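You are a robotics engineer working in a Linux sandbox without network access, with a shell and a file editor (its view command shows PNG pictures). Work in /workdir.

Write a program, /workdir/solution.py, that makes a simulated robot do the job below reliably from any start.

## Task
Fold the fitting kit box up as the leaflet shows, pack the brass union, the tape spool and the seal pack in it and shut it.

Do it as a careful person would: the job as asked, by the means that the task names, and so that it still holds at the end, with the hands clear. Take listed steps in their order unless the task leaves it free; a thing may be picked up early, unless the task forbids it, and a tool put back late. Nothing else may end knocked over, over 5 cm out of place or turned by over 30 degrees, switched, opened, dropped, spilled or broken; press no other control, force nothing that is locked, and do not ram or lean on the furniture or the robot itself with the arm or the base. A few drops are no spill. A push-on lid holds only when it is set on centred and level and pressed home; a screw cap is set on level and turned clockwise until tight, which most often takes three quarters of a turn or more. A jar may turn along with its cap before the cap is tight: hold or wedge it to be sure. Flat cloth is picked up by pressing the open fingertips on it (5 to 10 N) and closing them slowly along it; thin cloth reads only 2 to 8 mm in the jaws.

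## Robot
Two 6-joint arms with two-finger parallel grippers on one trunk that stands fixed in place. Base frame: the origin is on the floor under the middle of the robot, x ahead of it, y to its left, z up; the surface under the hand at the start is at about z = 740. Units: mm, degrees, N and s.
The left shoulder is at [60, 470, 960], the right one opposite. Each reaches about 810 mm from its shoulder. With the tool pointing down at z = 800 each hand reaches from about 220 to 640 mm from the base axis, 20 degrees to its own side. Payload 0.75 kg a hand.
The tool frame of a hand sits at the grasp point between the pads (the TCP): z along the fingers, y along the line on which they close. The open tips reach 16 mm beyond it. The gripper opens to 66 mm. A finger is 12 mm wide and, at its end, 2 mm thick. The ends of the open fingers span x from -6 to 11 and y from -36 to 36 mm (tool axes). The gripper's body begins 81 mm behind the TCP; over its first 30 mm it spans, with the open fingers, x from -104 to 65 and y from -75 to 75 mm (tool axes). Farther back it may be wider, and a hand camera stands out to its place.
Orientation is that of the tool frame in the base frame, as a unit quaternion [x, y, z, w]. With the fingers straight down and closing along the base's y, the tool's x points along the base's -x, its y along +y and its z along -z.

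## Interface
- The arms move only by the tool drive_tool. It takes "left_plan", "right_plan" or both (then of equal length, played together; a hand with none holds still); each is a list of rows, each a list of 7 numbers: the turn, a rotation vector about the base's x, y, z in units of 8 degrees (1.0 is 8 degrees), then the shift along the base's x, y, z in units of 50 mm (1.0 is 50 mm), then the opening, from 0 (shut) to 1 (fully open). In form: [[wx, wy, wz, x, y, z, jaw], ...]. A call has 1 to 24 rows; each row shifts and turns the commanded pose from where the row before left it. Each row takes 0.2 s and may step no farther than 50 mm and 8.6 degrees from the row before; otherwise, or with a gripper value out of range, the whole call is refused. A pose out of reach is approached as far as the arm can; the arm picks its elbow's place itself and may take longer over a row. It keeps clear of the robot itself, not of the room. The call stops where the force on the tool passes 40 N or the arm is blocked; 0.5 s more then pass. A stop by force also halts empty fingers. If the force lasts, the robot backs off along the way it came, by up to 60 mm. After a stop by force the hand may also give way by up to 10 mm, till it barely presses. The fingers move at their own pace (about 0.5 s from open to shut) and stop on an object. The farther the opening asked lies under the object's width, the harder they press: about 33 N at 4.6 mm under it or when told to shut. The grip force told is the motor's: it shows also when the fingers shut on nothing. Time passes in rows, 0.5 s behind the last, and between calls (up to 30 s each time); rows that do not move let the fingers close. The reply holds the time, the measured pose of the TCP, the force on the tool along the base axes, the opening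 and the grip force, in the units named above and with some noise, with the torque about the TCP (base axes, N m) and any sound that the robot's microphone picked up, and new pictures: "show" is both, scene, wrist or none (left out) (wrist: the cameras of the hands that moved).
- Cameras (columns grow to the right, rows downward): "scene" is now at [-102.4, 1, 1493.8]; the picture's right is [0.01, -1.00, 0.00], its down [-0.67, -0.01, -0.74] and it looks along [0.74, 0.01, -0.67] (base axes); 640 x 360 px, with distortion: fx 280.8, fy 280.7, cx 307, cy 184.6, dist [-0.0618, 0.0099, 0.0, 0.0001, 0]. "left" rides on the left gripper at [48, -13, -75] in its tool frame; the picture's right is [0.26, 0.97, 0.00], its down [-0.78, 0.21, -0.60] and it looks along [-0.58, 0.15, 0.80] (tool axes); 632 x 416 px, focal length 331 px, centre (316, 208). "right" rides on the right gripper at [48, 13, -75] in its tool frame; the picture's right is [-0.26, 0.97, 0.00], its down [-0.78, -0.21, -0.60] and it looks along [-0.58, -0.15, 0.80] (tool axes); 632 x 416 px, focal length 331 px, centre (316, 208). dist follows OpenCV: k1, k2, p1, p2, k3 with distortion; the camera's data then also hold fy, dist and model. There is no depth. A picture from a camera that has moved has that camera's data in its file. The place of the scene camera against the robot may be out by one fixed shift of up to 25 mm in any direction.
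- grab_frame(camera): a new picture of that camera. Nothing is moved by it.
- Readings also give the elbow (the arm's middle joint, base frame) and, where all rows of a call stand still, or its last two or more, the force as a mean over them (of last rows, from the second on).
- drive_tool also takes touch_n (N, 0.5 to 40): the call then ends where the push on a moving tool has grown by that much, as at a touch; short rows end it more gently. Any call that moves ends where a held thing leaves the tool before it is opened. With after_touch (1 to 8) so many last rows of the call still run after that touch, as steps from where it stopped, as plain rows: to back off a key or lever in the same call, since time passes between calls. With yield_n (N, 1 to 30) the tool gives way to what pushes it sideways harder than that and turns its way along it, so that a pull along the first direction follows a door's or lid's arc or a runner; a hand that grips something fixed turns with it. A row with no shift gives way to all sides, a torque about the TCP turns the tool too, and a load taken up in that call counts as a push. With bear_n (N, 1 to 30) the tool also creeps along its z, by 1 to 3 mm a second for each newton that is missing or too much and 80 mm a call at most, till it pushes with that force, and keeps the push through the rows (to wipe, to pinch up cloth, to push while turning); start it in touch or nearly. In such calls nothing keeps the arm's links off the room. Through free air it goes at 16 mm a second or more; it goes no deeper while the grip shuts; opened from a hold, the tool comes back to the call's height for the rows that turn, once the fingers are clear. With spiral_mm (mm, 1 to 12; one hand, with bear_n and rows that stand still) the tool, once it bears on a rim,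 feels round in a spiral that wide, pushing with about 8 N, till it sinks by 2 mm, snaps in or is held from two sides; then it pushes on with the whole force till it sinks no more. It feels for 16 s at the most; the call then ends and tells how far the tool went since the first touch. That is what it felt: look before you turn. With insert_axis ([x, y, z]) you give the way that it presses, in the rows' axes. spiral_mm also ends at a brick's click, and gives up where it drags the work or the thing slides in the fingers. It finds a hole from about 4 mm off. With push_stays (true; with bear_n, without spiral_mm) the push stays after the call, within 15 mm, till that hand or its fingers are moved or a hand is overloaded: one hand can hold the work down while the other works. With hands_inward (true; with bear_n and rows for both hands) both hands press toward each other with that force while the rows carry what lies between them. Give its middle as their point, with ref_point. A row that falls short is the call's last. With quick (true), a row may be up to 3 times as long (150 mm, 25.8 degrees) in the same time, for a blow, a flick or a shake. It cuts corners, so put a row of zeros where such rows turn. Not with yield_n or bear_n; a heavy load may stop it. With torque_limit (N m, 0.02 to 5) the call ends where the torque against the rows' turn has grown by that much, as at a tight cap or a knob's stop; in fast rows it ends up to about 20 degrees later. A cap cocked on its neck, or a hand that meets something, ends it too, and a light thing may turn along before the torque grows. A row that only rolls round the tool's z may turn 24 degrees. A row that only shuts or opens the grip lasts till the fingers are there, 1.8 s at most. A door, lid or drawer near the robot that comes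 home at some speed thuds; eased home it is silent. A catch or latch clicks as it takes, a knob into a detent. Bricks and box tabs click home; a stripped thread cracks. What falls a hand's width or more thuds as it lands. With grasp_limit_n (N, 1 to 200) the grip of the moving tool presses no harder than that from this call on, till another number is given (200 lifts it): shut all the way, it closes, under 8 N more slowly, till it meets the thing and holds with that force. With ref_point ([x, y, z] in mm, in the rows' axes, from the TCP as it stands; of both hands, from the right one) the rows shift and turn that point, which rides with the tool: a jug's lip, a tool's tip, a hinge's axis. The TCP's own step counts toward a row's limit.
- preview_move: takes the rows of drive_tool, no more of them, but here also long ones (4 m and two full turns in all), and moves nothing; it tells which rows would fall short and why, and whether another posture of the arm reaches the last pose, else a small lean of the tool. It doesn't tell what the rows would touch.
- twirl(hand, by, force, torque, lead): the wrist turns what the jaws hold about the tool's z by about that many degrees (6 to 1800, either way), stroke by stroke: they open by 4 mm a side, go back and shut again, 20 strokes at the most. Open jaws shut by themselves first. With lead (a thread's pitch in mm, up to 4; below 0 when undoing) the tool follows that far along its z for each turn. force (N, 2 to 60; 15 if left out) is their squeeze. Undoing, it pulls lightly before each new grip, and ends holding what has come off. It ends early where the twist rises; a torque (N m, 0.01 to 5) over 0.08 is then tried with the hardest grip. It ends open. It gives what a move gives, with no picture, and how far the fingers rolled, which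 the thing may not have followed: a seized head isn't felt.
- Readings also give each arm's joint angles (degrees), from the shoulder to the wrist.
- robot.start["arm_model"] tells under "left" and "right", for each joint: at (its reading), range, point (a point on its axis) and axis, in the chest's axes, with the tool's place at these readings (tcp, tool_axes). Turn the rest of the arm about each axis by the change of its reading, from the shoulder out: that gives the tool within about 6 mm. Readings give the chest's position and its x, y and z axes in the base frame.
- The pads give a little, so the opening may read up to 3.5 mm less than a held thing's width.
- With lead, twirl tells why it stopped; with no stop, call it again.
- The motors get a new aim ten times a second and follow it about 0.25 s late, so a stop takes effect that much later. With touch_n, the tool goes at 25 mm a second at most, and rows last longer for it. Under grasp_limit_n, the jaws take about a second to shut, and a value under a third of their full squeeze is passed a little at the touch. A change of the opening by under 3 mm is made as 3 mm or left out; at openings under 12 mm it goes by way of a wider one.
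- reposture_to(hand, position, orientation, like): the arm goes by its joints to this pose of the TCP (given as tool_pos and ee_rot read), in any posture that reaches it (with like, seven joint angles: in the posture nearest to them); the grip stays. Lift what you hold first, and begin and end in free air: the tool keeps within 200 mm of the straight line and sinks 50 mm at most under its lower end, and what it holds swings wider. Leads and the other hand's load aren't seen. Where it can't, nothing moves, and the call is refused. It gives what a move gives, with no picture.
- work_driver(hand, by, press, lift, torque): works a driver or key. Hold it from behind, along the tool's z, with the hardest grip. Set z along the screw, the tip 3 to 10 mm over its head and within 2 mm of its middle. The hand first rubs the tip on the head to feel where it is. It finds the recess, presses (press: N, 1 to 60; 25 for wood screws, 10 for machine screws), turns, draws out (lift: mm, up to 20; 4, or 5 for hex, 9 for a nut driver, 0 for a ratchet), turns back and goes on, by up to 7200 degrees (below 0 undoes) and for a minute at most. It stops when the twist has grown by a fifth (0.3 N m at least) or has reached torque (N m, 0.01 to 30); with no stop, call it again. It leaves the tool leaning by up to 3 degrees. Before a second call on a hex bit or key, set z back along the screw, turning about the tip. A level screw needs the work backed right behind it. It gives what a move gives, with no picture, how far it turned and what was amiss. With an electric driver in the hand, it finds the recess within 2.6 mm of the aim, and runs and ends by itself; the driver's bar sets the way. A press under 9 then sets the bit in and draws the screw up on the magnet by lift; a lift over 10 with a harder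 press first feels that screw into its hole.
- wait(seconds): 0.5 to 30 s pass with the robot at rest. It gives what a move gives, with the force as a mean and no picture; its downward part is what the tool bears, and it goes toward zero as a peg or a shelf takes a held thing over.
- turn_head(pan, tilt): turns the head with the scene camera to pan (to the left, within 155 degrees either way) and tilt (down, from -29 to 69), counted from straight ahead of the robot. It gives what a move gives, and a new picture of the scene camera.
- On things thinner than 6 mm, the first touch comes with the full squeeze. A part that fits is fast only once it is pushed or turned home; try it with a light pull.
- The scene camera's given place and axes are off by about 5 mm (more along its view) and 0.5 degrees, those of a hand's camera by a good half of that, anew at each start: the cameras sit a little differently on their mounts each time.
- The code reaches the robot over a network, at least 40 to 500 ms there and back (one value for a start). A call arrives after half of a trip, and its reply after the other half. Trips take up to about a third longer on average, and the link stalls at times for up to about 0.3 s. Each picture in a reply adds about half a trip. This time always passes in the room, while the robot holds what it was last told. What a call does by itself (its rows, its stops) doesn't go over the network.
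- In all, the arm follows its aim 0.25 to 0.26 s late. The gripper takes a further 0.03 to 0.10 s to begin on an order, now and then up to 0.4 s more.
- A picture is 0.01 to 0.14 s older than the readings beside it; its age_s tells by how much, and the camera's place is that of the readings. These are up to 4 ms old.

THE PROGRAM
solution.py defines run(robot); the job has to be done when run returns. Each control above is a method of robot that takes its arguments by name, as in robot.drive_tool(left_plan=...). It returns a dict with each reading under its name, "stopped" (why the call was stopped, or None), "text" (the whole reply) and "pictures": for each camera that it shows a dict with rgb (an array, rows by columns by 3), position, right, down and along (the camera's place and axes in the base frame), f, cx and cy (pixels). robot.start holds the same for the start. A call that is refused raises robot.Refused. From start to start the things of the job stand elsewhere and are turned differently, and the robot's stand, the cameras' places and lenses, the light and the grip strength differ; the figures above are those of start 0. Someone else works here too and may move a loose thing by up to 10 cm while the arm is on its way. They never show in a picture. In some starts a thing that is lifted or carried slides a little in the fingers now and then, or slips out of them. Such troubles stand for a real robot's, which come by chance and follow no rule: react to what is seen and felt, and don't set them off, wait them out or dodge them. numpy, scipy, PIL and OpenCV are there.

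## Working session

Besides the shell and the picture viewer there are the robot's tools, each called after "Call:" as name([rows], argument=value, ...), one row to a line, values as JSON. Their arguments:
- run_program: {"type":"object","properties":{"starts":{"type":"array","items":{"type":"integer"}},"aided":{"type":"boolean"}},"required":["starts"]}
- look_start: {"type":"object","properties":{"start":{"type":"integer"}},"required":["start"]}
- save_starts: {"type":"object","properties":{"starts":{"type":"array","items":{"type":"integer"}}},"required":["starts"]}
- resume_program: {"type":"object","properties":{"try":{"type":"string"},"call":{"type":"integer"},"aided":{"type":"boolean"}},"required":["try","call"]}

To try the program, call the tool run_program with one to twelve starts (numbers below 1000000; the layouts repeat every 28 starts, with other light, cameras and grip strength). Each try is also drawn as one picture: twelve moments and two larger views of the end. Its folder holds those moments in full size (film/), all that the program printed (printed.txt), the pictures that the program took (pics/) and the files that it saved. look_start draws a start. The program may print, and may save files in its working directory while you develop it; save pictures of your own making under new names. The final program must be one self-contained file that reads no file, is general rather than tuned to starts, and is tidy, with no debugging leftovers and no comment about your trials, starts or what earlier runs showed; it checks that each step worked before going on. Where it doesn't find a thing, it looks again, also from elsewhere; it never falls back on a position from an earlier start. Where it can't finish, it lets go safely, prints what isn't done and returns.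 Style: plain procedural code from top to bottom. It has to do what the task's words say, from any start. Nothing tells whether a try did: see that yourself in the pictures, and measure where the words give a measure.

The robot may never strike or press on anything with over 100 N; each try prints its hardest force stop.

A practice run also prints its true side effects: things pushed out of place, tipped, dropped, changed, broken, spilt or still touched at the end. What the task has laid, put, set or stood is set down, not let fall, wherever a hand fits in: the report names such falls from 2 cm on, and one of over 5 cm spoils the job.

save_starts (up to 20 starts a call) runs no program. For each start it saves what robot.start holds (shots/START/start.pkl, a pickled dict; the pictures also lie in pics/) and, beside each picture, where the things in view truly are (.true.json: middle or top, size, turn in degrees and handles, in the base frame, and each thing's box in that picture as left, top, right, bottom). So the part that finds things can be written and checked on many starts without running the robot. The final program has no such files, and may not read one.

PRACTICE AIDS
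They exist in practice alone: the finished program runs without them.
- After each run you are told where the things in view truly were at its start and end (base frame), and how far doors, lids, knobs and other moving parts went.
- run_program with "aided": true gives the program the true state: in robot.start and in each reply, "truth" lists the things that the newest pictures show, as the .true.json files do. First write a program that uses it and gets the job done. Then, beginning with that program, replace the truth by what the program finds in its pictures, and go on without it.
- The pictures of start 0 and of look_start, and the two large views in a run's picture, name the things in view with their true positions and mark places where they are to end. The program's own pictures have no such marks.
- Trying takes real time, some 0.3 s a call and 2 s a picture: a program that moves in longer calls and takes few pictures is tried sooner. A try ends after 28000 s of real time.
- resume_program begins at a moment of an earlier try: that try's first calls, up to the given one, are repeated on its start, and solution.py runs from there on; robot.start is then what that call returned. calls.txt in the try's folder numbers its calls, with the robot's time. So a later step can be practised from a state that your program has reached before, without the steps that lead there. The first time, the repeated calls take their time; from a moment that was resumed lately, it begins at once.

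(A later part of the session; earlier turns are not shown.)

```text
truly, at the start (base frame, mm): fitting kit box middle [367.0, 135.0, 741.0], turned -174.0 degrees; brass union middle [359.0, 409.0, 752.0], turned -1.0 degrees; fitting kit box inside top [367.0, 133.0, 743.0], turned -174.0 degrees; tape spool middle [556.0, 307.0, 749.0], turned -176.0 degrees; seal pack middle [288.0, -223.0, 751.0], turned -32.0 degrees; fitting kit box lid middle [390.0, -73.0, 741.0], turned to 0.0 degrees (shut 90.0, open 0.0); fitting kit box right lid wing middle [295.0, -87.0, 741.0], turned to 0.0 degrees (shut 90.0, open 0.0); fitting kit box back wall middle [379.0, 28.0, 741.0], turned to -0.0 degrees (shut 90.0, open 0.0); fitting kit box right back ear middle [273.0, 17.0, 741.0], turned to 0.0 degrees (shut 90.0, open 0.0); fitting kit box lid flap middle [401.0, -170.0, 741.0], turned to 0.0 degrees (shut 90.0, open 0.0); fitting kit box left lid wing middle [487.0, -65.0, 741.0], turned to 0.0 degrees (shut 90.0, open 0.0); fitting kit box inner wall middle [348.0, 299.0, 741.0], turned to -0.0 degrees (shut 90.0, open 0.0); fitting kit box wall top middle [352.0, 270.0, 741.0], turned to -0.0 degrees (shut 90.0, open 0.0); fitting kit box left back ear middle [485.0, 41.0, 741.0], turned to 0.0 degrees (shut 90.0, open 0.0); fitting kit box front wall middle [355.0, 242.0, 741.0], turned to -0.0 degrees (shut 90.0, open 0.0); fitting kit box left front ear middle [461.0, 254.0, 741.0], turned to -0.0 degrees (shut 90.0, open 0.0)
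truly, at the end (base frame, mm): fitting kit box middle [382.0, 15.0, 741.0], turned -178.0 degrees; brass union middle [351.0, 42.0, 755.0], turned -77.0 degrees; fitting kit box inside top [382.0, 13.0, 743.0], turned -178.0 degrees; tape spool middle [411.0, 46.0, 752.0], turned 113.0 degrees; seal pack middle [353.0, -22.0, 754.0], turned 91.0 degrees; fitting kit box wall top middle [379.0, 93.0, 793.0], turned to 88.5 degrees (shut 90.0, open 0.0); fitting kit box front wall middle [379.0, 97.0, 767.0], turned to 89.4 degrees (shut 90.0, open 0.0); fitting kit box inner wall middle [380.0, 89.0, 768.0], turned to 90.7 degrees (shut 90.0, open 0.0); fitting kit box back wall middle [385.0, -68.0, 767.0], turned to 87.7 degrees (shut 90.0, open 0.0); fitting kit box lid middle [382.0, 8.0, 790.0], turned to 94.5 degrees (shut 90.0, open 0.0); fitting kit box right side middle [300.0, 12.0, 767.0], turned to 89.6 degrees (shut 90.0, open 0.0); fitting kit box left side middle [464.0, 17.0, 767.0], turned to 89.6 degrees (shut 90.0, open 0.0); box leaflet middle [737.0, 93.0, 873.0], turned -81.0 degrees
truly, parts that move: fitting kit box lid turns from 90 (shut) to 0 (open) degrees: 0 at the start, -1.4 to 94.5 on the way, 94.5 at the end; fitting kit box right lid wing turns from 90 (shut) to 0 (open) degrees: 0 at the start, 0 to 156.1 on the way, 92.6 at the end; fitting kit box back wall turns from 90 (shut) to 0 (open) degrees: -0 at the start, -2.7 to 90.5 on the way, 87.7 at the end; fitting kit box right back ear turns from 90 (shut) to 0 (open) degrees: 0 at the start, -44.9 to 153.3 on the way, 89.5 at the end; fitting kit box lid flap turns from 90 (shut) to 0 (open) degrees: 0 at the start, -9.6 to 130.9 on the way, 85.2 at the end; fitting kit box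 left lid wing turns from 90 (shut) to 0 (open) degrees: 0 at the start, 0 to 152.3 on the way, 90.5 at the end; fitting kit box inner wall turns from 90 (shut) to 0 (open) degrees: -0 at the start, -1.6 to 108.4 on the way, 90.7 at the end; fitting kit box wall top turns from 90 (shut) to 0 (open) degrees: -0 at the start, -0 to 93 on the way, 88.5 at the end
The box is folded, packed and shut.

start 3004: the program ran to its end; ended at 830 s after 355 calls; force stops 0; side effects: none; picture: runs/075_start3004/film.png
truly, at the start (base frame, mm): fitting kit box middle [484.0, 187.0, 741.0], turned -172.0 degrees; brass union middle [583.0, 369.0, 752.0], turned -75.0 degrees; fitting kit box inside top [484.0, 185.0, 743.0], turned -172.0 degrees; tape spool middle [448.0, 462.0, 749.0], turned 77.0 degrees; seal pack middle [502.0, -245.0, 751.0], turned 122.0 degrees; fitting kit box right back ear middle [392.0, 66.0, 741.0], turned to 0.0 degrees (shut 90.0, open 0.0); fitting kit box right lid wing middle [417.0, -37.0, 741.0], turned to 0.0 degrees (shut 90.0, open 0.0); fitting kit box inner wall middle [461.0, 350.0, 741.0], turned to -0.0 degrees (shut 90.0, open 0.0); fitting kit box right side middle [378.0, 172.0, 741.0], turned to -0.0 degrees (shut 90.0, open 0.0); fitting kit box wall top middle [465.0, 322.0, 741.0], turned to -0.0 degrees (shut 90.0, open 0.0); fitting kit box right front ear middle [363.0, 279.0, 741.0], turned to -0.0 degrees (shut 90.0, open 0.0); fitting kit box front wall middle [469.0, 293.0, 741.0], turned to -0.0 degrees (shut 90.0, open 0.0); fitting kit box back wall middle [499.0, 81.0, 741.0], turned to -0.0 degrees (shut 90.0, open 0.0); fitting kit box lid middle [512.0, -20.0, 741.0], turned to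 0.0 degrees (shut 90.0, open 0.0); fitting kit box left front ear middle [575.0, 308.0, 741.0], turned to -0.0 degrees (shut 90.0, open 0.0); fitting kit box lid flap middle [526.0, -117.0, 741.0], turned to 0.0 degrees (shut 90.0, open 0.0)
truly, at the end (base frame, mm): fitting kit box middle [385.0, 8.0, 741.0], turned -178.0 degrees; brass union middle [354.0, 38.0, 755.0], turned -164.0 degrees; fitting kit box inside top [385.0, 6.0, 743.0], turned -178.0 degrees; tape spool middle [415.0, 37.0, 752.0], turned -11.0 degrees; seal pack middle [355.0, -32.0, 754.0], turned -89.0 degrees; fitting kit box wall top middle [383.0, 87.0, 793.0], turned to 88.7 degrees (shut 90.0, open 0.0); fitting kit box front wall middle [383.0, 90.0, 767.0], turned to 89.4 degrees (shut 90.0, open 0.0); fitting kit box inner wall middle [383.0, 83.0, 767.0], turned to 90.5 degrees (shut 90.0, open 0.0); fitting kit box back wall middle [388.0, -74.0, 767.0], turned to 87.7 degrees (shut 90.0, open 0.0); fitting kit box lid middle [386.0, 1.0, 789.0], turned to 94.6 degrees (shut 90.0, open 0.0); fitting kit box right side middle [304.0, 6.0, 767.0], turned to 89.7 degrees (shut 90.0, open 0.0); fitting kit box left side middle [467.0, 10.0, 767.0], turned to 89.7 degrees (shut 90.0, open 0.0)
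truly, parts that move: fitting kit box right back ear turns from 90 (shut) to 0 (open) degrees: 0 at the start, -48.3 to 154.1 on the way, 89.5 at the end; fitting kit box right lid wing turns from 90 (shut) to 0 (open) degrees: 0 at the start, -0.2 to 161.3 on the way, 95.5 at the end; fitting kit box inner wall turns from 90 (shut) to 0 (open) degrees: -0 at the start, -0 to 110.9 on the way, 90.5 at the end; fitting kit box right side turns from 90 (shut) to 0 (open) degrees: -0 at the start, -0 to 151.9 on the way, 89.7 at the end; fitting kit box wall top turns from 90 (shut) to 0 (open) degrees: -0 at the start, -0 to 97 on the way, 88.7 at the end; fitting kit box right front ear turns from 90 (shut) to 0 (open) degrees: -0 at the start, -48.4 to 154 on the way, 89.6 at the end; fitting kit box front wall turns from 90 (shut) to 0 (open) degrees: -0 at the start, -0.1 to 90.5 on the way, 89.4 at the end; fitting kit box back wall turns from 90 (shut) to 0 (open) degrees: -0 at the start, -2.7 to 90.5 on the way, 87.7 at the end
The box is folded, packed and shut.

start 3005: the program ran to its end; ended at 867 s after 372 calls; force stops 0; side effects: none; picture: runs/075_start3005/film.png
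truly, at the start (base frame, mm): fitting kit box middle [426.0, 31.0, 741.0], turned -162.0 degrees; brass union middle [550.0, 281.0, 752.0], turned -83.0 degrees; fitting kit box inside top [426.0, 29.0, 743.0], turned -162.0 degrees; tape spool middle [459.0, 366.0, 749.0], turned 126.0 degrees; seal pack middle [653.0, -314.0, 751.0], turned 31.0 degrees; fitting kit box right back ear middle [356.0, -103.0, 741.0], turned to 0.0 degrees (shut 90.0, open 0.0); fitting kit box right side middle [324.0, -1.0, 741.0], turned to -0.0 degrees (shut 90.0, open 0.0); fitting kit box back wall middle [458.0, -71.0, 741.0], turned to -0.0 degrees (shut 90.0, open 0.0); fitting kit box right lid wing middle [398.0, -201.0, 741.0], turned to 0.0 degrees (shut 90.0, open 0.0); fitting kit box lid middle [489.0, -168.0, 741.0], turned to 0.0 degrees (shut 90.0, open 0.0); fitting kit box right front ear middle [291.0, 101.0, 741.0], turned to -0.0 degrees (shut 90.0, open 0.0); fitting kit box inner wall middle [376.0, 188.0, 741.0], turned to -0.0 degrees (shut 90.0, open 0.0); fitting kit box wall top middle [384.0, 161.0, 741.0], turned to -0.0 degrees (shut 90.0, open 0.0); fitting kit box front wall middle [393.0, 133.0, 741.0], turned to -0.0 degrees (shut 90.0, open 0.0); fitting kit box left back ear middle [560.0, -38.0, 741.0], turned to 0.0 degrees (shut 90.0, open 0.0); fitting kit box left side middle [528.0, 64.0, 741.0], turned to -0.0 degrees (shut 90.0, open 0.0)
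truly, at the end (base frame, mm): fitting kit box middle [385.0, 9.0, 741.0], turned -178.0 degrees; brass union middle [354.0, 38.0, 755.0], turned -163.0 degrees; fitting kit box inside top [385.0, 7.0, 743.0], turned -178.0 degrees; tape spool middle [415.0, 37.0, 752.0], turned 47.0 degrees; seal pack middle [357.0, -28.0, 754.0], turned 91.0 degrees; fitting kit box wall top middle [383.0, 87.0, 793.0], turned to 87.9 degrees (shut 90.0, open 0.0); fitting kit box front wall middle [383.0, 91.0, 767.0], turned to 89.4 degrees (shut 90.0, open 0.0); fitting kit box inner wall middle [383.0, 84.0, 768.0], turned to 91.3 degrees (shut 90.0, open 0.0); fitting kit box back wall middle [387.0, -74.0, 767.0], turned to 87.7 degrees (shut 90.0, open 0.0); fitting kit box lid middle [385.0, 2.0, 789.0], turned to 94.6 degrees (shut 90.0, open 0.0); fitting kit box right side middle [303.0, 7.0, 767.0], turned to 89.7 degrees (shut 90.0, open 0.0); fitting kit box right lid wing middle [309.0, 2.0, 770.0], turned to 93.2 degrees (shut 90.0, open 0.0); fitting kit box left side middle [467.0, 11.0, 767.0], turned to 89.7 degrees (shut 90.0, open 0.0)
truly, parts that move: fitting kit box right back ear turns from 90 (shut) to 0 (open) degrees: 0 at the start, -44.6 to 153.4 on the way, 89.5 at the end; fitting kit box right side turns from 90 (shut) to 0 (open) degrees: -0 at the start, -0 to 150.9 on the way, 89.7 at the end; fitting kit box back wall turns from 90 (shut) to 0 (open) degrees: -0 at the start, -2.7 to 90.5 on the way, 87.7 at the end; fitting kit box right lid wing turns from 90 (shut) to 0 (open) degrees: 0 at the start, 0 to 157.2 on the way, 93.2 at the end; fitting kit box lid turns from 90 (shut) to 0 (open) degrees: 0 at the start, -1.8 to 94.6 on the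 way, 94.6 at the end; fitting kit box right front ear turns from 90 (shut) to 0 (open) degrees: -0 at the start, -44.6 to 153.2 on the way, 89.6 at the end; fitting kit box inner wall turns from 90 (shut) to 0 (open) degrees: -0 at the start, -0.1 to 109.8 on the way, 91.3 at the end; fitting kit box wall top turns from 90 (shut) to 0 (open) degrees: -0 at the start, -0 to 91.5 on the way, 87.9 at the end
The box is folded, packed and shut.

start 3006: the program ran to its end; ended at 845 s after 355 calls; force stops 0; side effects: none; picture: runs/075_start3006/film.png
truly, at the start (base frame, mm): fitting kit box middle [474.0, 144.0, 741.0], turned 179.0 degrees; brass union middle [611.0, 360.0, 752.0], turned 4.0 degrees; fitting kit box inside top [474.0, 142.0, 743.0], turned 179.0 degrees; tape spool middle [436.0, 420.0, 749.0], turned -39.0 degrees; seal pack middle [439.0, -268.0, 751.0], turned -70.0 degrees; fitting kit box right lid wing middle [374.0, -67.0, 741.0], turned to 0.0 degrees (shut 90.0, open 0.0); fitting kit box right back ear middle [365.0, 39.0, 741.0], turned to 0.0 degrees (shut 90.0, open 0.0); fitting kit box lid middle [471.0, -65.0, 741.0], turned to 0.0 degrees (shut 90.0, open 0.0); fitting kit box inner wall middle [477.0, 308.0, 741.0], turned to -0.0 degrees (shut 90.0, open 0.0); fitting kit box wall top middle [476.0, 280.0, 741.0], turned to -0.0 degrees (shut 90.0, open 0.0); fitting kit box back wall middle [472.0, 36.0, 741.0], turned to -0.0 degrees (shut 90.0, open 0.0); fitting kit box front wall middle [476.0, 251.0, 741.0], turned to -0.0 degrees (shut 90.0, open 0.0); fitting kit box lid flap middle [469.0, -163.0, 741.0], turned to 0.0 degrees (shut 90.0, open 0.0); fitting kit box right front ear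 middle [369.0, 253.0, 741.0], turned to -0.0 degrees (shut 90.0, open 0.0); fitting kit box right side middle [367.0, 146.0, 741.0], turned to -0.0 degrees (shut 90.0, open 0.0); fitting kit box left front ear middle [583.0, 249.0, 741.0], turned to -0.0 degrees (shut 90.0, open 0.0)
truly, at the end (base frame, mm): fitting kit box middle [383.0, 19.0, 741.0], turned -177.0 degrees; brass union middle [351.0, 51.0, 755.0], turned -80.0 degrees; fitting kit box inside top [383.0, 18.0, 743.0], turned -177.0 degrees; tape spool middle [412.0, 51.0, 752.0], turned -118.0 degrees; seal pack middle [354.0, -21.0, 754.0], turned 92.0 degrees; fitting kit box wall top middle [378.0, 98.0, 793.0], turned to 88.9 degrees (shut 90.0, open 0.0); fitting kit box front wall middle [378.0, 101.0, 767.0], turned to 89.4 degrees (shut 90.0, open 0.0); fitting kit box inner wall middle [379.0, 94.0, 767.0], turned to 90.3 degrees (shut 90.0, open 0.0); fitting kit box back wall middle [388.0, -63.0, 767.0], turned to 87.6 degrees (shut 90.0, open 0.0); fitting kit box lid middle [383.0, 12.0, 790.0], turned to 94.5 degrees (shut 90.0, open 0.0); fitting kit box right side middle [302.0, 15.0, 767.0], turned to 89.6 degrees (shut 90.0, open 0.0); fitting kit box left side middle [465.0, 24.0, 767.0], turned to 89.6 degrees (shut 90.0, open 0.0)
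truly, parts that move: fitting kit box right lid wing turns from 90 (shut) to 0 (open) degrees: 0 at the start, 0 to 158.6 on the way, 93.9 at the end; fitting kit box right back ear turns from 90 (shut) to 0 (open) degrees: 0 at the start, -40.7 to 154.3 on the way, 89.5 at the end; fitting kit box lid turns from 90 (shut) to 0 (open) degrees: 0 at the start, -1.8 to 94.5 on the way, 94.5 at the end; fitting kit box inner wall turns from 90 (shut) to 0 (open) degrees: -0 at the start, -1.6 to 110.5 on the way, 90.3 at the end; fitting kit box wall top turns from 90 (shut) to 0 (open) degrees: -0 at the start, -0 to 97 on the way, 88.9 at the end; fitting kit box back wall turns from 90 (shut) to 0 (open) degrees: -0 at the start, -2.7 to 90.5 on the way, 87.6 at the end; fitting kit box front wall turns from 90 (shut) to 0 (open) degrees: -0 at the start, -0.1 to 90.5 on the way, 89.4 at the end; fitting kit box lid flap turns from 90 (shut) to 0 (open) degrees: 0 at the start, -14.2 to 127.9 on the way, 85.3 at the end
The box is folded, packed and shut.

start 3007: the program ran to its end; ended at 834 s after 374 calls; force stops 0; side effects: none; picture: runs/075_start3007/film.png
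truly, at the start (base frame, mm): fitting kit box middle [400.0, -36.0, 741.0], turned -26.0 degrees; brass union middle [524.0, 330.0, 752.0], turned 76.0 degrees; fitting kit box inside top [401.0, -34.0, 743.0], turned -26.0 degrees; tape spool middle [330.0, 307.0, 749.0], turned -154.0 degrees; seal pack middle [425.0, -298.0, 751.0], turned 44.0 degrees; fitting kit box left lid wing middle [405.0, 198.0, 741.0], turned to 0.0 degrees (shut 90.0, open 0.0); fitting kit box lid flap middle [533.0, 241.0, 741.0], turned to 0.0 degrees (shut 90.0, open 0.0); fitting kit box lid middle [490.0, 153.0, 741.0], turned to 0.0 degrees (shut 90.0, open 0.0); fitting kit box left front ear middle [257.0, -87.0, 741.0], turned to -0.0 degrees (shut 90.0, open 0.0); fitting kit box left side middle [303.0, 10.0, 741.0], turned to -0.0 degrees (shut 90.0, open 0.0); fitting kit box front wall middle [354.0, -133.0, 741.0], turned to -0.0 degrees (shut 90.0, open 0.0); fitting kit box wall top middle [341.0, -159.0, 741.0], turned to -0.0 degrees (shut 90.0, open 0.0); fitting kit box left back ear middle [350.0, 107.0, 741.0], turned to 0.0 degrees (shut 90.0, open 0.0); fitting kit box inner wall middle [329.0, -184.0, 741.0], turned to 0.0 degrees (shut 90.0, open 0.0); fitting kit box back wall middle [446.0, 61.0, 741.0], turned to -0.0 degrees (shut 90.0, open 0.0); fitting kit box right lid wing middle [579.0, 114.0, 741.0], turned to 0.0 degrees (shut 90.0, open 0.0)
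truly, at the end (base frame, mm): fitting kit box middle [382.0, -7.0, 741.0], turned 0.0 degrees; tape spool middle [412.0, 35.0, 752.0], turned 119.0 degrees; fitting kit box wall top middle [381.0, -86.0, 793.0], turned to 89.3 degrees (shut 90.0, open 0.0); fitting kit box front wall middle [381.0, -89.0, 767.0], turned to 89.4 degrees (shut 90.0, open 0.0); fitting kit box inner wall middle [381.0, -82.0, 767.0], turned to 89.9 degrees (shut 90.0, open 0.0); fitting kit box back wall middle [383.0, 75.0, 767.0], turned to 87.7 degrees (shut 90.0, open 0.0); fitting kit box lid middle [382.0, 0.0, 789.0], turned to 94.8 degrees (shut 90.0, open 0.0); fitting kit box left side middle [300.0, -7.0, 767.0], turned to 89.7 degrees (shut 90.0, open 0.0); fitting kit box right side middle [464.0, -8.0, 767.0], turned to 89.7 degrees (shut 90.0, open 0.0)
truly, parts that move: fitting kit box left lid wing turns from 90 (shut) to 0 (open) degrees: 0 at the start, 0 to 156.9 on the way, 92.5 at the end; fitting kit box lid flap turns from 90 (shut) to 0 (open) degrees: 0 at the start, -12.9 to 126.7 on the way, 85 at the end; fitting kit box lid turns from 90 (shut) to 0 (open) degrees: 0 at the start, -2.6 to 94.8 on the way, 94.8 at the end; fitting kit box left front ear turns from 90 (shut) to 0 (open) degrees: -0 at the start, -41.3 to 153.8 on the way, 89.6 at the end; fitting kit box left side turns from 90 (shut) to 0 (open) degrees: -0 at the start, -0 to 150 on the way, 89.7 at the end; fitting kit box front wall turns from 90 (shut) to 0 (open) degrees: -0 at the start, -0.1 to 90.5 on the way, 89.4 at the end; fitting kit box wall top turns from 90 (shut) to 0 (open) degrees: -0 at the start, -0 to 96.7 on the way, 89.3 at the end; fitting kit box left back ear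 turns from 90 (shut) to 0 (open) degrees: 0 at the start, -41.2 to 154.1 on the way, 89.5 at the end
The box is folded, packed and shut.

start 3008: the program ran to its end; ended at 815 s after 342 calls; force stops 0; side effects: none; picture: runs/075_start3008/film.png
truly, at the start (base frame, mm): fitting kit box middle [436.0, 48.0, 741.0], turned -167.0 degrees; brass union middle [517.0, 301.0, 752.0], turned 56.0 degrees; fitting kit box inside top [436.0, 47.0, 743.0], turned -167.0 degrees; tape spool middle [355.0, 296.0, 749.0], turned -123.0 degrees; seal pack middle [507.0, -359.0, 751.0], turned 49.0 degrees; fitting kit box right back ear middle [355.0, -79.0, 741.0], turned to 0.0 degrees (shut 90.0, open 0.0); fitting kit box right lid wing middle [389.0, -180.0, 741.0], turned to 0.0 degrees (shut 90.0, open 0.0); fitting kit box back wall middle [460.0, -56.0, 741.0], turned to -0.0 degrees (shut 90.0, open 0.0); fitting kit box right side middle [331.0, 25.0, 741.0], turned to -0.0 degrees (shut 90.0, open 0.0); fitting kit box lid middle [482.0, -156.0, 741.0], turned to 0.0 degrees (shut 90.0, open 0.0); fitting kit box inner wall middle [399.0, 209.0, 741.0], turned to -0.0 degrees (shut 90.0, open 0.0); fitting kit box wall top middle [406.0, 181.0, 741.0], turned to -0.0 degrees (shut 90.0, open 0.0); fitting kit box front wall middle [412.0, 153.0, 741.0], turned to -0.0 degrees (shut 90.0, open 0.0); fitting kit box right front ear middle [308.0, 129.0, 741.0], turned to -0.0 degrees (shut 90.0, open 0.0); fitting kit box lid flap middle [504.0, -251.0, 741.0], turned to 0.0 degrees (shut 90.0, open 0.0); fitting kit box left front ear middle [516.0, 177.0, 741.0], turned to -0.0 degrees (shut 90.0, open 0.0)
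truly, at the end (base frame, mm): fitting kit box middle [381.0, 17.0, 741.0], turned -178.0 degrees; brass union middle [350.0, 45.0, 755.0], turned -13.0 degrees; fitting kit box inside top [381.0, 15.0, 743.0], turned -178.0 degrees; tape spool middle [410.0, 50.0, 752.0], turned 161.0 degrees; seal pack middle [353.0, -18.0, 754.0], turned 91.0 degrees; fitting kit box wall top middle [378.0, 96.0, 793.0], turned to 88.2 degrees (shut 90.0, open 0.0); fitting kit box front wall middle [378.0, 99.0, 767.0], turned to 89.4 degrees (shut 90.0, open 0.0); fitting kit box inner wall middle [378.0, 92.0, 768.0], turned to 91.0 degrees (shut 90.0, open 0.0); fitting kit box back wall middle [384.0, -66.0, 767.0], turned to 87.6 degrees (shut 90.0, open 0.0); fitting kit box lid middle [381.0, 10.0, 791.0], turned to 93.6 degrees (shut 90.0, open 0.0); fitting kit box right side middle [299.0, 14.0, 767.0], turned to 89.7 degrees (shut 90.0, open 0.0); fitting kit box right lid wing middle [305.0, 10.0, 771.0], turned to 92.9 degrees (shut 90.0, open 0.0); fitting kit box left side middle [463.0, 20.0, 767.0], turned to 89.7 degrees (shut 90.0, open 0.0)
truly, parts that move: fitting kit box right back ear turns from 90 (shut) to 0 (open) degrees: 0 at the start, -47.5 to 153.9 on the way, 89.8 at the end; fitting kit box right lid wing turns from 90 (shut) to 0 (open) degrees: 0 at the start, 0 to 156.6 on the way, 92.9 at the end; fitting kit box back wall turns from 90 (shut) to 0 (open) degrees: -0 at the start, -2.7 to 90.5 on the way, 87.6 at the end; fitting kit box right side turns from 90 (shut) to 0 (open) degrees: -0 at the start, -0 to 151.7 on the way, 89.7 at the end; fitting kit box lid turns from 90 (shut) to 0 (open) degrees: 0 at the start, -1.5 to 93.6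 on the way, 93.6 at the end; fitting kit box inner wall turns from 90 (shut) to 0 (open) degrees: -0 at the start, -0 to 109.6 on the way, 91 at the end; fitting kit box wall top turns from 90 (shut) to 0 (open) degrees: -0 at the start, -0 to 97.3 on the way, 88.2 at the end; fitting kit box front wall turns from 90 (shut) to 0 (open) degrees: -0 at the start, -0.1 to 90.5 on the way, 89.4 at the end
The box is folded, packed and shut.

start 3009: the program ran to its end; ended at 911 s after 335 calls; force stops 0; side effects: none; picture: runs/075_start3009/film.png
truly, at the start (base frame, mm): fitting kit box middle [434.0, 18.0, 741.0], turned -168.0 degrees; brass union middle [547.0, 306.0, 752.0], turned -64.0 degrees; fitting kit box inside top [435.0, 16.0, 743.0], turned -168.0 degrees; tape spool middle [466.0, 386.0, 749.0], turned 74.0 degrees; seal pack middle [347.0, -353.0, 751.0], turned 55.0 degrees; fitting kit box right side middle [329.0, -4.0, 741.0], turned to -0.0 degrees (shut 90.0, open 0.0); fitting kit box right back ear middle [351.0, -108.0, 741.0], turned to 0.0 degrees (shut 90.0, open 0.0); fitting kit box back wall middle [456.0, -87.0, 741.0], turned to -0.0 degrees (shut 90.0, open 0.0); fitting kit box right lid wing middle [383.0, -210.0, 741.0], turned to 0.0 degrees (shut 90.0, open 0.0); fitting kit box inner wall middle [401.0, 179.0, 741.0], turned to -0.0 degrees (shut 90.0, open 0.0); fitting kit box right front ear middle [308.0, 101.0, 741.0], turned to -0.0 degrees (shut 90.0, open 0.0); fitting kit box wall top middle [407.0, 151.0, 741.0], turned to -0.0 degrees (shut 90.0, open 0.0); fitting kit box lid middle [477.0, -187.0, 741.0], turned to 0.0 degrees (shut 90.0, open 0.0); fitting kit box front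 wall middle [412.0, 123.0, 741.0], turned to -0.0 degrees (shut 90.0, open 0.0); fitting kit box left back ear middle [561.0, -65.0, 741.0], turned to 0.0 degrees (shut 90.0, open 0.0); fitting kit box left side middle [539.0, 40.0, 741.0], turned to -0.0 degrees (shut 90.0, open 0.0)
truly, at the end (base frame, mm): fitting kit box middle [387.0, 14.0, 741.0], turned -179.0 degrees; brass union middle [354.0, 45.0, 755.0], turned -134.0 degrees; fitting kit box inside top [387.0, 12.0, 743.0], turned -179.0 degrees; tape spool middle [417.0, 44.0, 752.0], turned -4.0 degrees; seal pack middle [356.0, -23.0, 754.0], turned 90.0 degrees; fitting kit box wall top middle [386.0, 93.0, 793.0], turned to 86.9 degrees (shut 90.0, open 0.0); fitting kit box front wall middle [386.0, 96.0, 767.0], turned to 89.4 degrees (shut 90.0, open 0.0); fitting kit box inner wall middle [386.0, 89.0, 768.0], turned to 92.3 degrees (shut 90.0, open 0.0); fitting kit box back wall middle [387.0, -68.0, 767.0], turned to 87.7 degrees (shut 90.0, open 0.0); fitting kit box lid middle [387.0, 7.0, 789.0], turned to 94.8 degrees (shut 90.0, open 0.0); fitting kit box right side middle [305.0, 13.0, 767.0], turned to 89.7 degrees (shut 90.0, open 0.0); fitting kit box left side middle [468.0, 15.0, 767.0], turned to 89.7 degrees (shut 90.0, open 0.0)
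truly, parts that move: fitting kit box right side turns from 90 (shut) to 0 (open) degrees: -0 at the start, -0 to 149.4 on the way, 89.7 at the end; fitting kit box right back ear turns from 90 (shut) to 0 (open) degrees: 0 at the start, -38.6 to 153.9 on the way, 89.6 at the end; fitting kit box back wall turns from 90 (shut) to 0 (open) degrees: -0 at the start, -2.6 to 90.5 on the way, 87.7 at the end; fitting kit box right lid wing turns from 90 (shut) to 0 (open) degrees: 0 at the start, 0 to 163.6 on the way, 95.7 at the end; fitting kit box inner wall turns from 90 (shut) to 0 (open) degrees: -0 at the start, -0 to 110.9 on the way, 92.3 at the end; fitting kit box right front ear turns from 90 (shut) to 0 (open) degrees: -0 at the start, -38.7 to 153.4 on the way, 89.6 at the end; fitting kit box wall top turns from 90 (shut) to 0 (open) degrees: -0 at the start, -0 to 88.9 on the way, 86.9 at the end; fitting kit box lid turns from 90 (shut) to 0 (open) degrees: 0 at the start, -4.2 to 94.8 on the way, 94.8 at the end
The box is folded, packed and shut.

start 3010: the program ran to its end; ended at 861 s after 339 calls; force stops 0; side effects: none; picture: runs/075_start3010/film.png
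truly, at the start (base frame, mm): fitting kit box middle [450.0, -3.0, 741.0], turned 157.0 degrees; brass union middle [643.0, 214.0, 752.0], turned -119.0 degrees; fitting kit box inside top [450.0, -4.0, 743.0], turned 157.0 degrees; tape spool middle [505.0, 273.0, 749.0], turned -129.0 degrees; seal pack middle [468.0, -439.0, 751.0], turned -145.0 degrees; fitting kit box lid middle [368.0, -195.0, 741.0], turned to -0.0 degrees (shut 90.0, open 0.0); fitting kit box left lid wing middle [455.0, -236.0, 741.0], turned to 0.0 degrees (shut 90.0, open 0.0); fitting kit box back wall middle [408.0, -101.0, 741.0], turned to -0.0 degrees (shut 90.0, open 0.0); fitting kit box right lid wing middle [278.0, -160.0, 741.0], turned to 0.0 degrees (shut 90.0, open 0.0); fitting kit box lid flap middle [329.0, -284.0, 741.0], turned to 0.0 degrees (shut 90.0, open 0.0); fitting kit box left back ear middle [507.0, -143.0, 741.0], turned to 0.0 degrees (shut 90.0, open 0.0); fitting kit box right back ear middle [310.0, -58.0, 741.0], turned to 0.0 degrees (shut 90.0, open 0.0); fitting kit box right front ear middle [395.0, 138.0, 741.0], turned to -0.0 degrees (shut 90.0, open 0.0); fitting kit box right side middle [352.0, 40.0, 741.0], turned to -0.0 degrees (shut 90.0, open 0.0); fitting kit box left side middle [549.0, -45.0, 741.0], turned to -0.0 degrees (shut 90.0, open 0.0); fitting kit box front wall middle [493.0, 96.0, 741.0], turned to -0.0 degrees (shut 90.0, open 0.0)
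truly, at the end (base frame, mm): fitting kit box middle [384.0, 15.0, 741.0], turned -178.0 degrees; brass union middle [350.0, 44.0, 755.0], turned 166.0 degrees; fitting kit box inside top [384.0, 13.0, 743.0], turned -178.0 degrees; tape spool middle [412.0, 51.0, 752.0], turned 167.0 degrees; seal pack middle [354.0, -23.0, 754.0], turned -90.0 degrees; fitting kit box wall top middle [381.0, 94.0, 793.0], turned to 87.9 degrees (shut 90.0, open 0.0); fitting kit box front wall middle [381.0, 97.0, 767.0], turned to 89.4 degrees (shut 90.0, open 0.0); fitting kit box inner wall middle [381.0, 90.0, 768.0], turned to 91.2 degrees (shut 90.0, open 0.0); fitting kit box back wall middle [386.0, -68.0, 767.0], turned to 87.6 degrees (shut 90.0, open 0.0); fitting kit box lid middle [384.0, 8.0, 791.0], turned to 93.3 degrees (shut 90.0, open 0.0); fitting kit box right side middle [302.0, 13.0, 767.0], turned to 90.3 degrees (shut 90.0, open 0.0); fitting kit box left side middle [465.0, 17.0, 767.0], turned to 89.7 degrees (shut 90.0, open 0.0)
truly, parts that move: fitting kit box lid turns from 90 (shut) to 0 (open) degrees: -0 at the start, -1.6 to 93.8 on the way, 93.3 at the end; fitting kit box left lid wing turns from 90 (shut) to 0 (open) degrees: 0 at the start, 0 to 158.6 on the way, 92.5 at the end; fitting kit box back wall turns from 90 (shut) to 0 (open) degrees: -0 at the start, -2.7 to 90.5 on the way, 87.6 at the end; fitting kit box right lid wing turns from 90 (shut) to 0 (open) degrees: 0 at the start, 0 to 163.2 on the way, 93.7 at the end; fitting kit box lid flap turns from 90 (shut) to 0 (open) degrees: 0 at the start, -8.7 to 129.3 on the way, 86.5 at the end; fitting kit box left back ear turns from 90 (shut) to 0 (open) degrees: 0 at the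 start, -30.1 to 153.8 on the way, 89.5 at the end; fitting kit box right back ear turns from 90 (shut) to 0 (open) degrees: 0 at the start, -55.6 to 153.9 on the way, 89.5 at the end; fitting kit box right front ear turns from 90 (shut) to 0 (open) degrees: -0 at the start, -55.7 to 153.1 on the way, 89.6 at the end
The box is folded, packed and shut.

start 3011: the program ran to its end; ended at 808 s after 332 calls; force stops 0; side effects: none; picture: runs/075_start3011/film.png
truly, at the start (base frame, mm): fitting kit box middle [401.0, 95.0, 741.0], turned 160.0 degrees; brass union middle [613.0, 299.0, 752.0], turned 163.0 degrees; fitting kit box inside top [401.0, 94.0, 743.0], turned 160.0 degrees; tape spool middle [445.0, 389.0, 749.0], turned -78.0 degrees; seal pack middle [396.0, -283.0, 751.0], turned 156.0 degrees; fitting kit box inner wall middle [458.0, 250.0, 741.0], turned to -0.0 degrees (shut 90.0, open 0.0); fitting kit box wall top middle [448.0, 223.0, 741.0], turned to -0.0 degrees (shut 90.0, open 0.0); fitting kit box front wall middle [438.0, 196.0, 741.0], turned to -0.0 degrees (shut 90.0, open 0.0); fitting kit box right front ear middle [338.0, 233.0, 741.0], turned to -0.0 degrees (shut 90.0, open 0.0); fitting kit box right lid wing middle [238.0, -71.0, 741.0], turned to 0.0 degrees (shut 90.0, open 0.0); fitting kit box lid middle [330.0, -101.0, 741.0], turned to 0.0 degrees (shut 90.0, open 0.0); fitting kit box right back ear middle [264.0, 32.0, 741.0], turned to 0.0 degrees (shut 90.0, open 0.0); fitting kit box back wall middle [365.0, -6.0, 741.0], turned to -0.0 degrees (shut 90.0, open 0.0); fitting kit box left front ear middle [539.0, 159.0, 741.0], turned to -0.0 degrees (shut 90.0, open 0.0); fitting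 kit box right side middle [301.0, 132.0, 741.0], turned to -0.0 degrees (shut 90.0, open 0.0); fitting kit box lid flap middle [296.0, -193.0, 741.0], turned to 0.0 degrees (shut 90.0, open 0.0)
truly, at the end (base frame, mm): fitting kit box middle [392.0, 13.0, 741.0], turned -178.0 degrees; brass union middle [361.0, 47.0, 755.0], turned 91.0 degrees; fitting kit box inside top [392.0, 11.0, 743.0], turned -178.0 degrees; tape spool middle [421.0, 44.0, 752.0], turned -155.0 degrees; seal pack middle [363.0, -29.0, 754.0], turned -89.0 degrees; fitting kit box wall top middle [390.0, 91.0, 793.0], turned to 88.6 degrees (shut 90.0, open 0.0); fitting kit box front wall middle [390.0, 94.0, 767.0], turned to 89.4 degrees (shut 90.0, open 0.0); fitting kit box inner wall middle [390.0, 87.0, 768.0], turned to 90.6 degrees (shut 90.0, open 0.0); fitting kit box back wall middle [395.0, -70.0, 767.0], turned to 87.6 degrees (shut 90.0, open 0.0); fitting kit box lid middle [392.0, 6.0, 790.0], turned to 94.5 degrees (shut 90.0, open 0.0); fitting kit box right side middle [311.0, 10.0, 767.0], turned to 89.7 degrees (shut 90.0, open 0.0); fitting kit box left side middle [474.0, 15.0, 767.0], turned to 89.7 degrees (shut 90.0, open 0.0)
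truly, parts that move: fitting kit box inner wall turns from 90 (shut) to 0 (open) degrees: -0 at the start, -0 to 107.2 on the way, 90.6 at the end; fitting kit box wall top turns from 90 (shut) to 0 (open) degrees: -0 at the start, -0 to 90.8 on the way, 88.6 at the end; fitting kit box front wall turns from 90 (shut) to 0 (open) degrees: -0 at the start, -0.1 to 90.5 on the way, 89.4 at the end; fitting kit box right front ear turns from 90 (shut) to 0 (open) degrees: -0 at the start, -38.5 to 153.6 on the way, 89.6 at the end; fitting kit box right lid wing turns from 90 (shut) to 0 (open) degrees: 0 at the start, 0 to 157.7 on the way, 93.1 at the end; fitting kit box lid turns from 90 (shut) to 0 (open) degrees: 0 at the start, -2.2 to 94.5 on the way, 94.5 at the end; fitting kit box right back ear turns from 90 (shut) to 0 (open) degrees: 0 at the start, -38.5 to 153.6 on the way, 89.5 at the end; fitting kit box back wall turns from 90 (shut) to 0 (open) degrees: -0 at the start, -2.6 to 90.5 on the way, 87.6 at the end
The box is folded, packed and shut.
```

```bash
cd /workdir; ls runs | tail -20; ls runs/075_start3002; cat runs/075_start3002/printed.txt; wc -l src/*.py; md5sum solution.py
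```

```text
073_start2007
073_start2008
073_start2010
073_start2011
073_start2013
073_start2015
073_start2052
074_start2052
075_start3000
075_start3001
075_start3002
075_start3003
075_start3004
075_start3005
075_start3006
075_start3007
075_start3008
075_start3009
075_start3010
075_start3011
calls.txt
film
film.png
pics
printed.txt
solution.py
Stopped, because the seal pack is not where it was seen.  Not done: packing the parts; shutting the lid.
  131 src/a_arm.py
  229 src/b_move.py
  297 src/c_see.py
  175 src/d_find.py
  144 src/e_parts.py
  470 src/f_fold.py
  152 src/g_shut.py
   92 src/h_run.py
 1690 total
e51232cb6db55d7c9baf12429fa9d03d  solution.py
```

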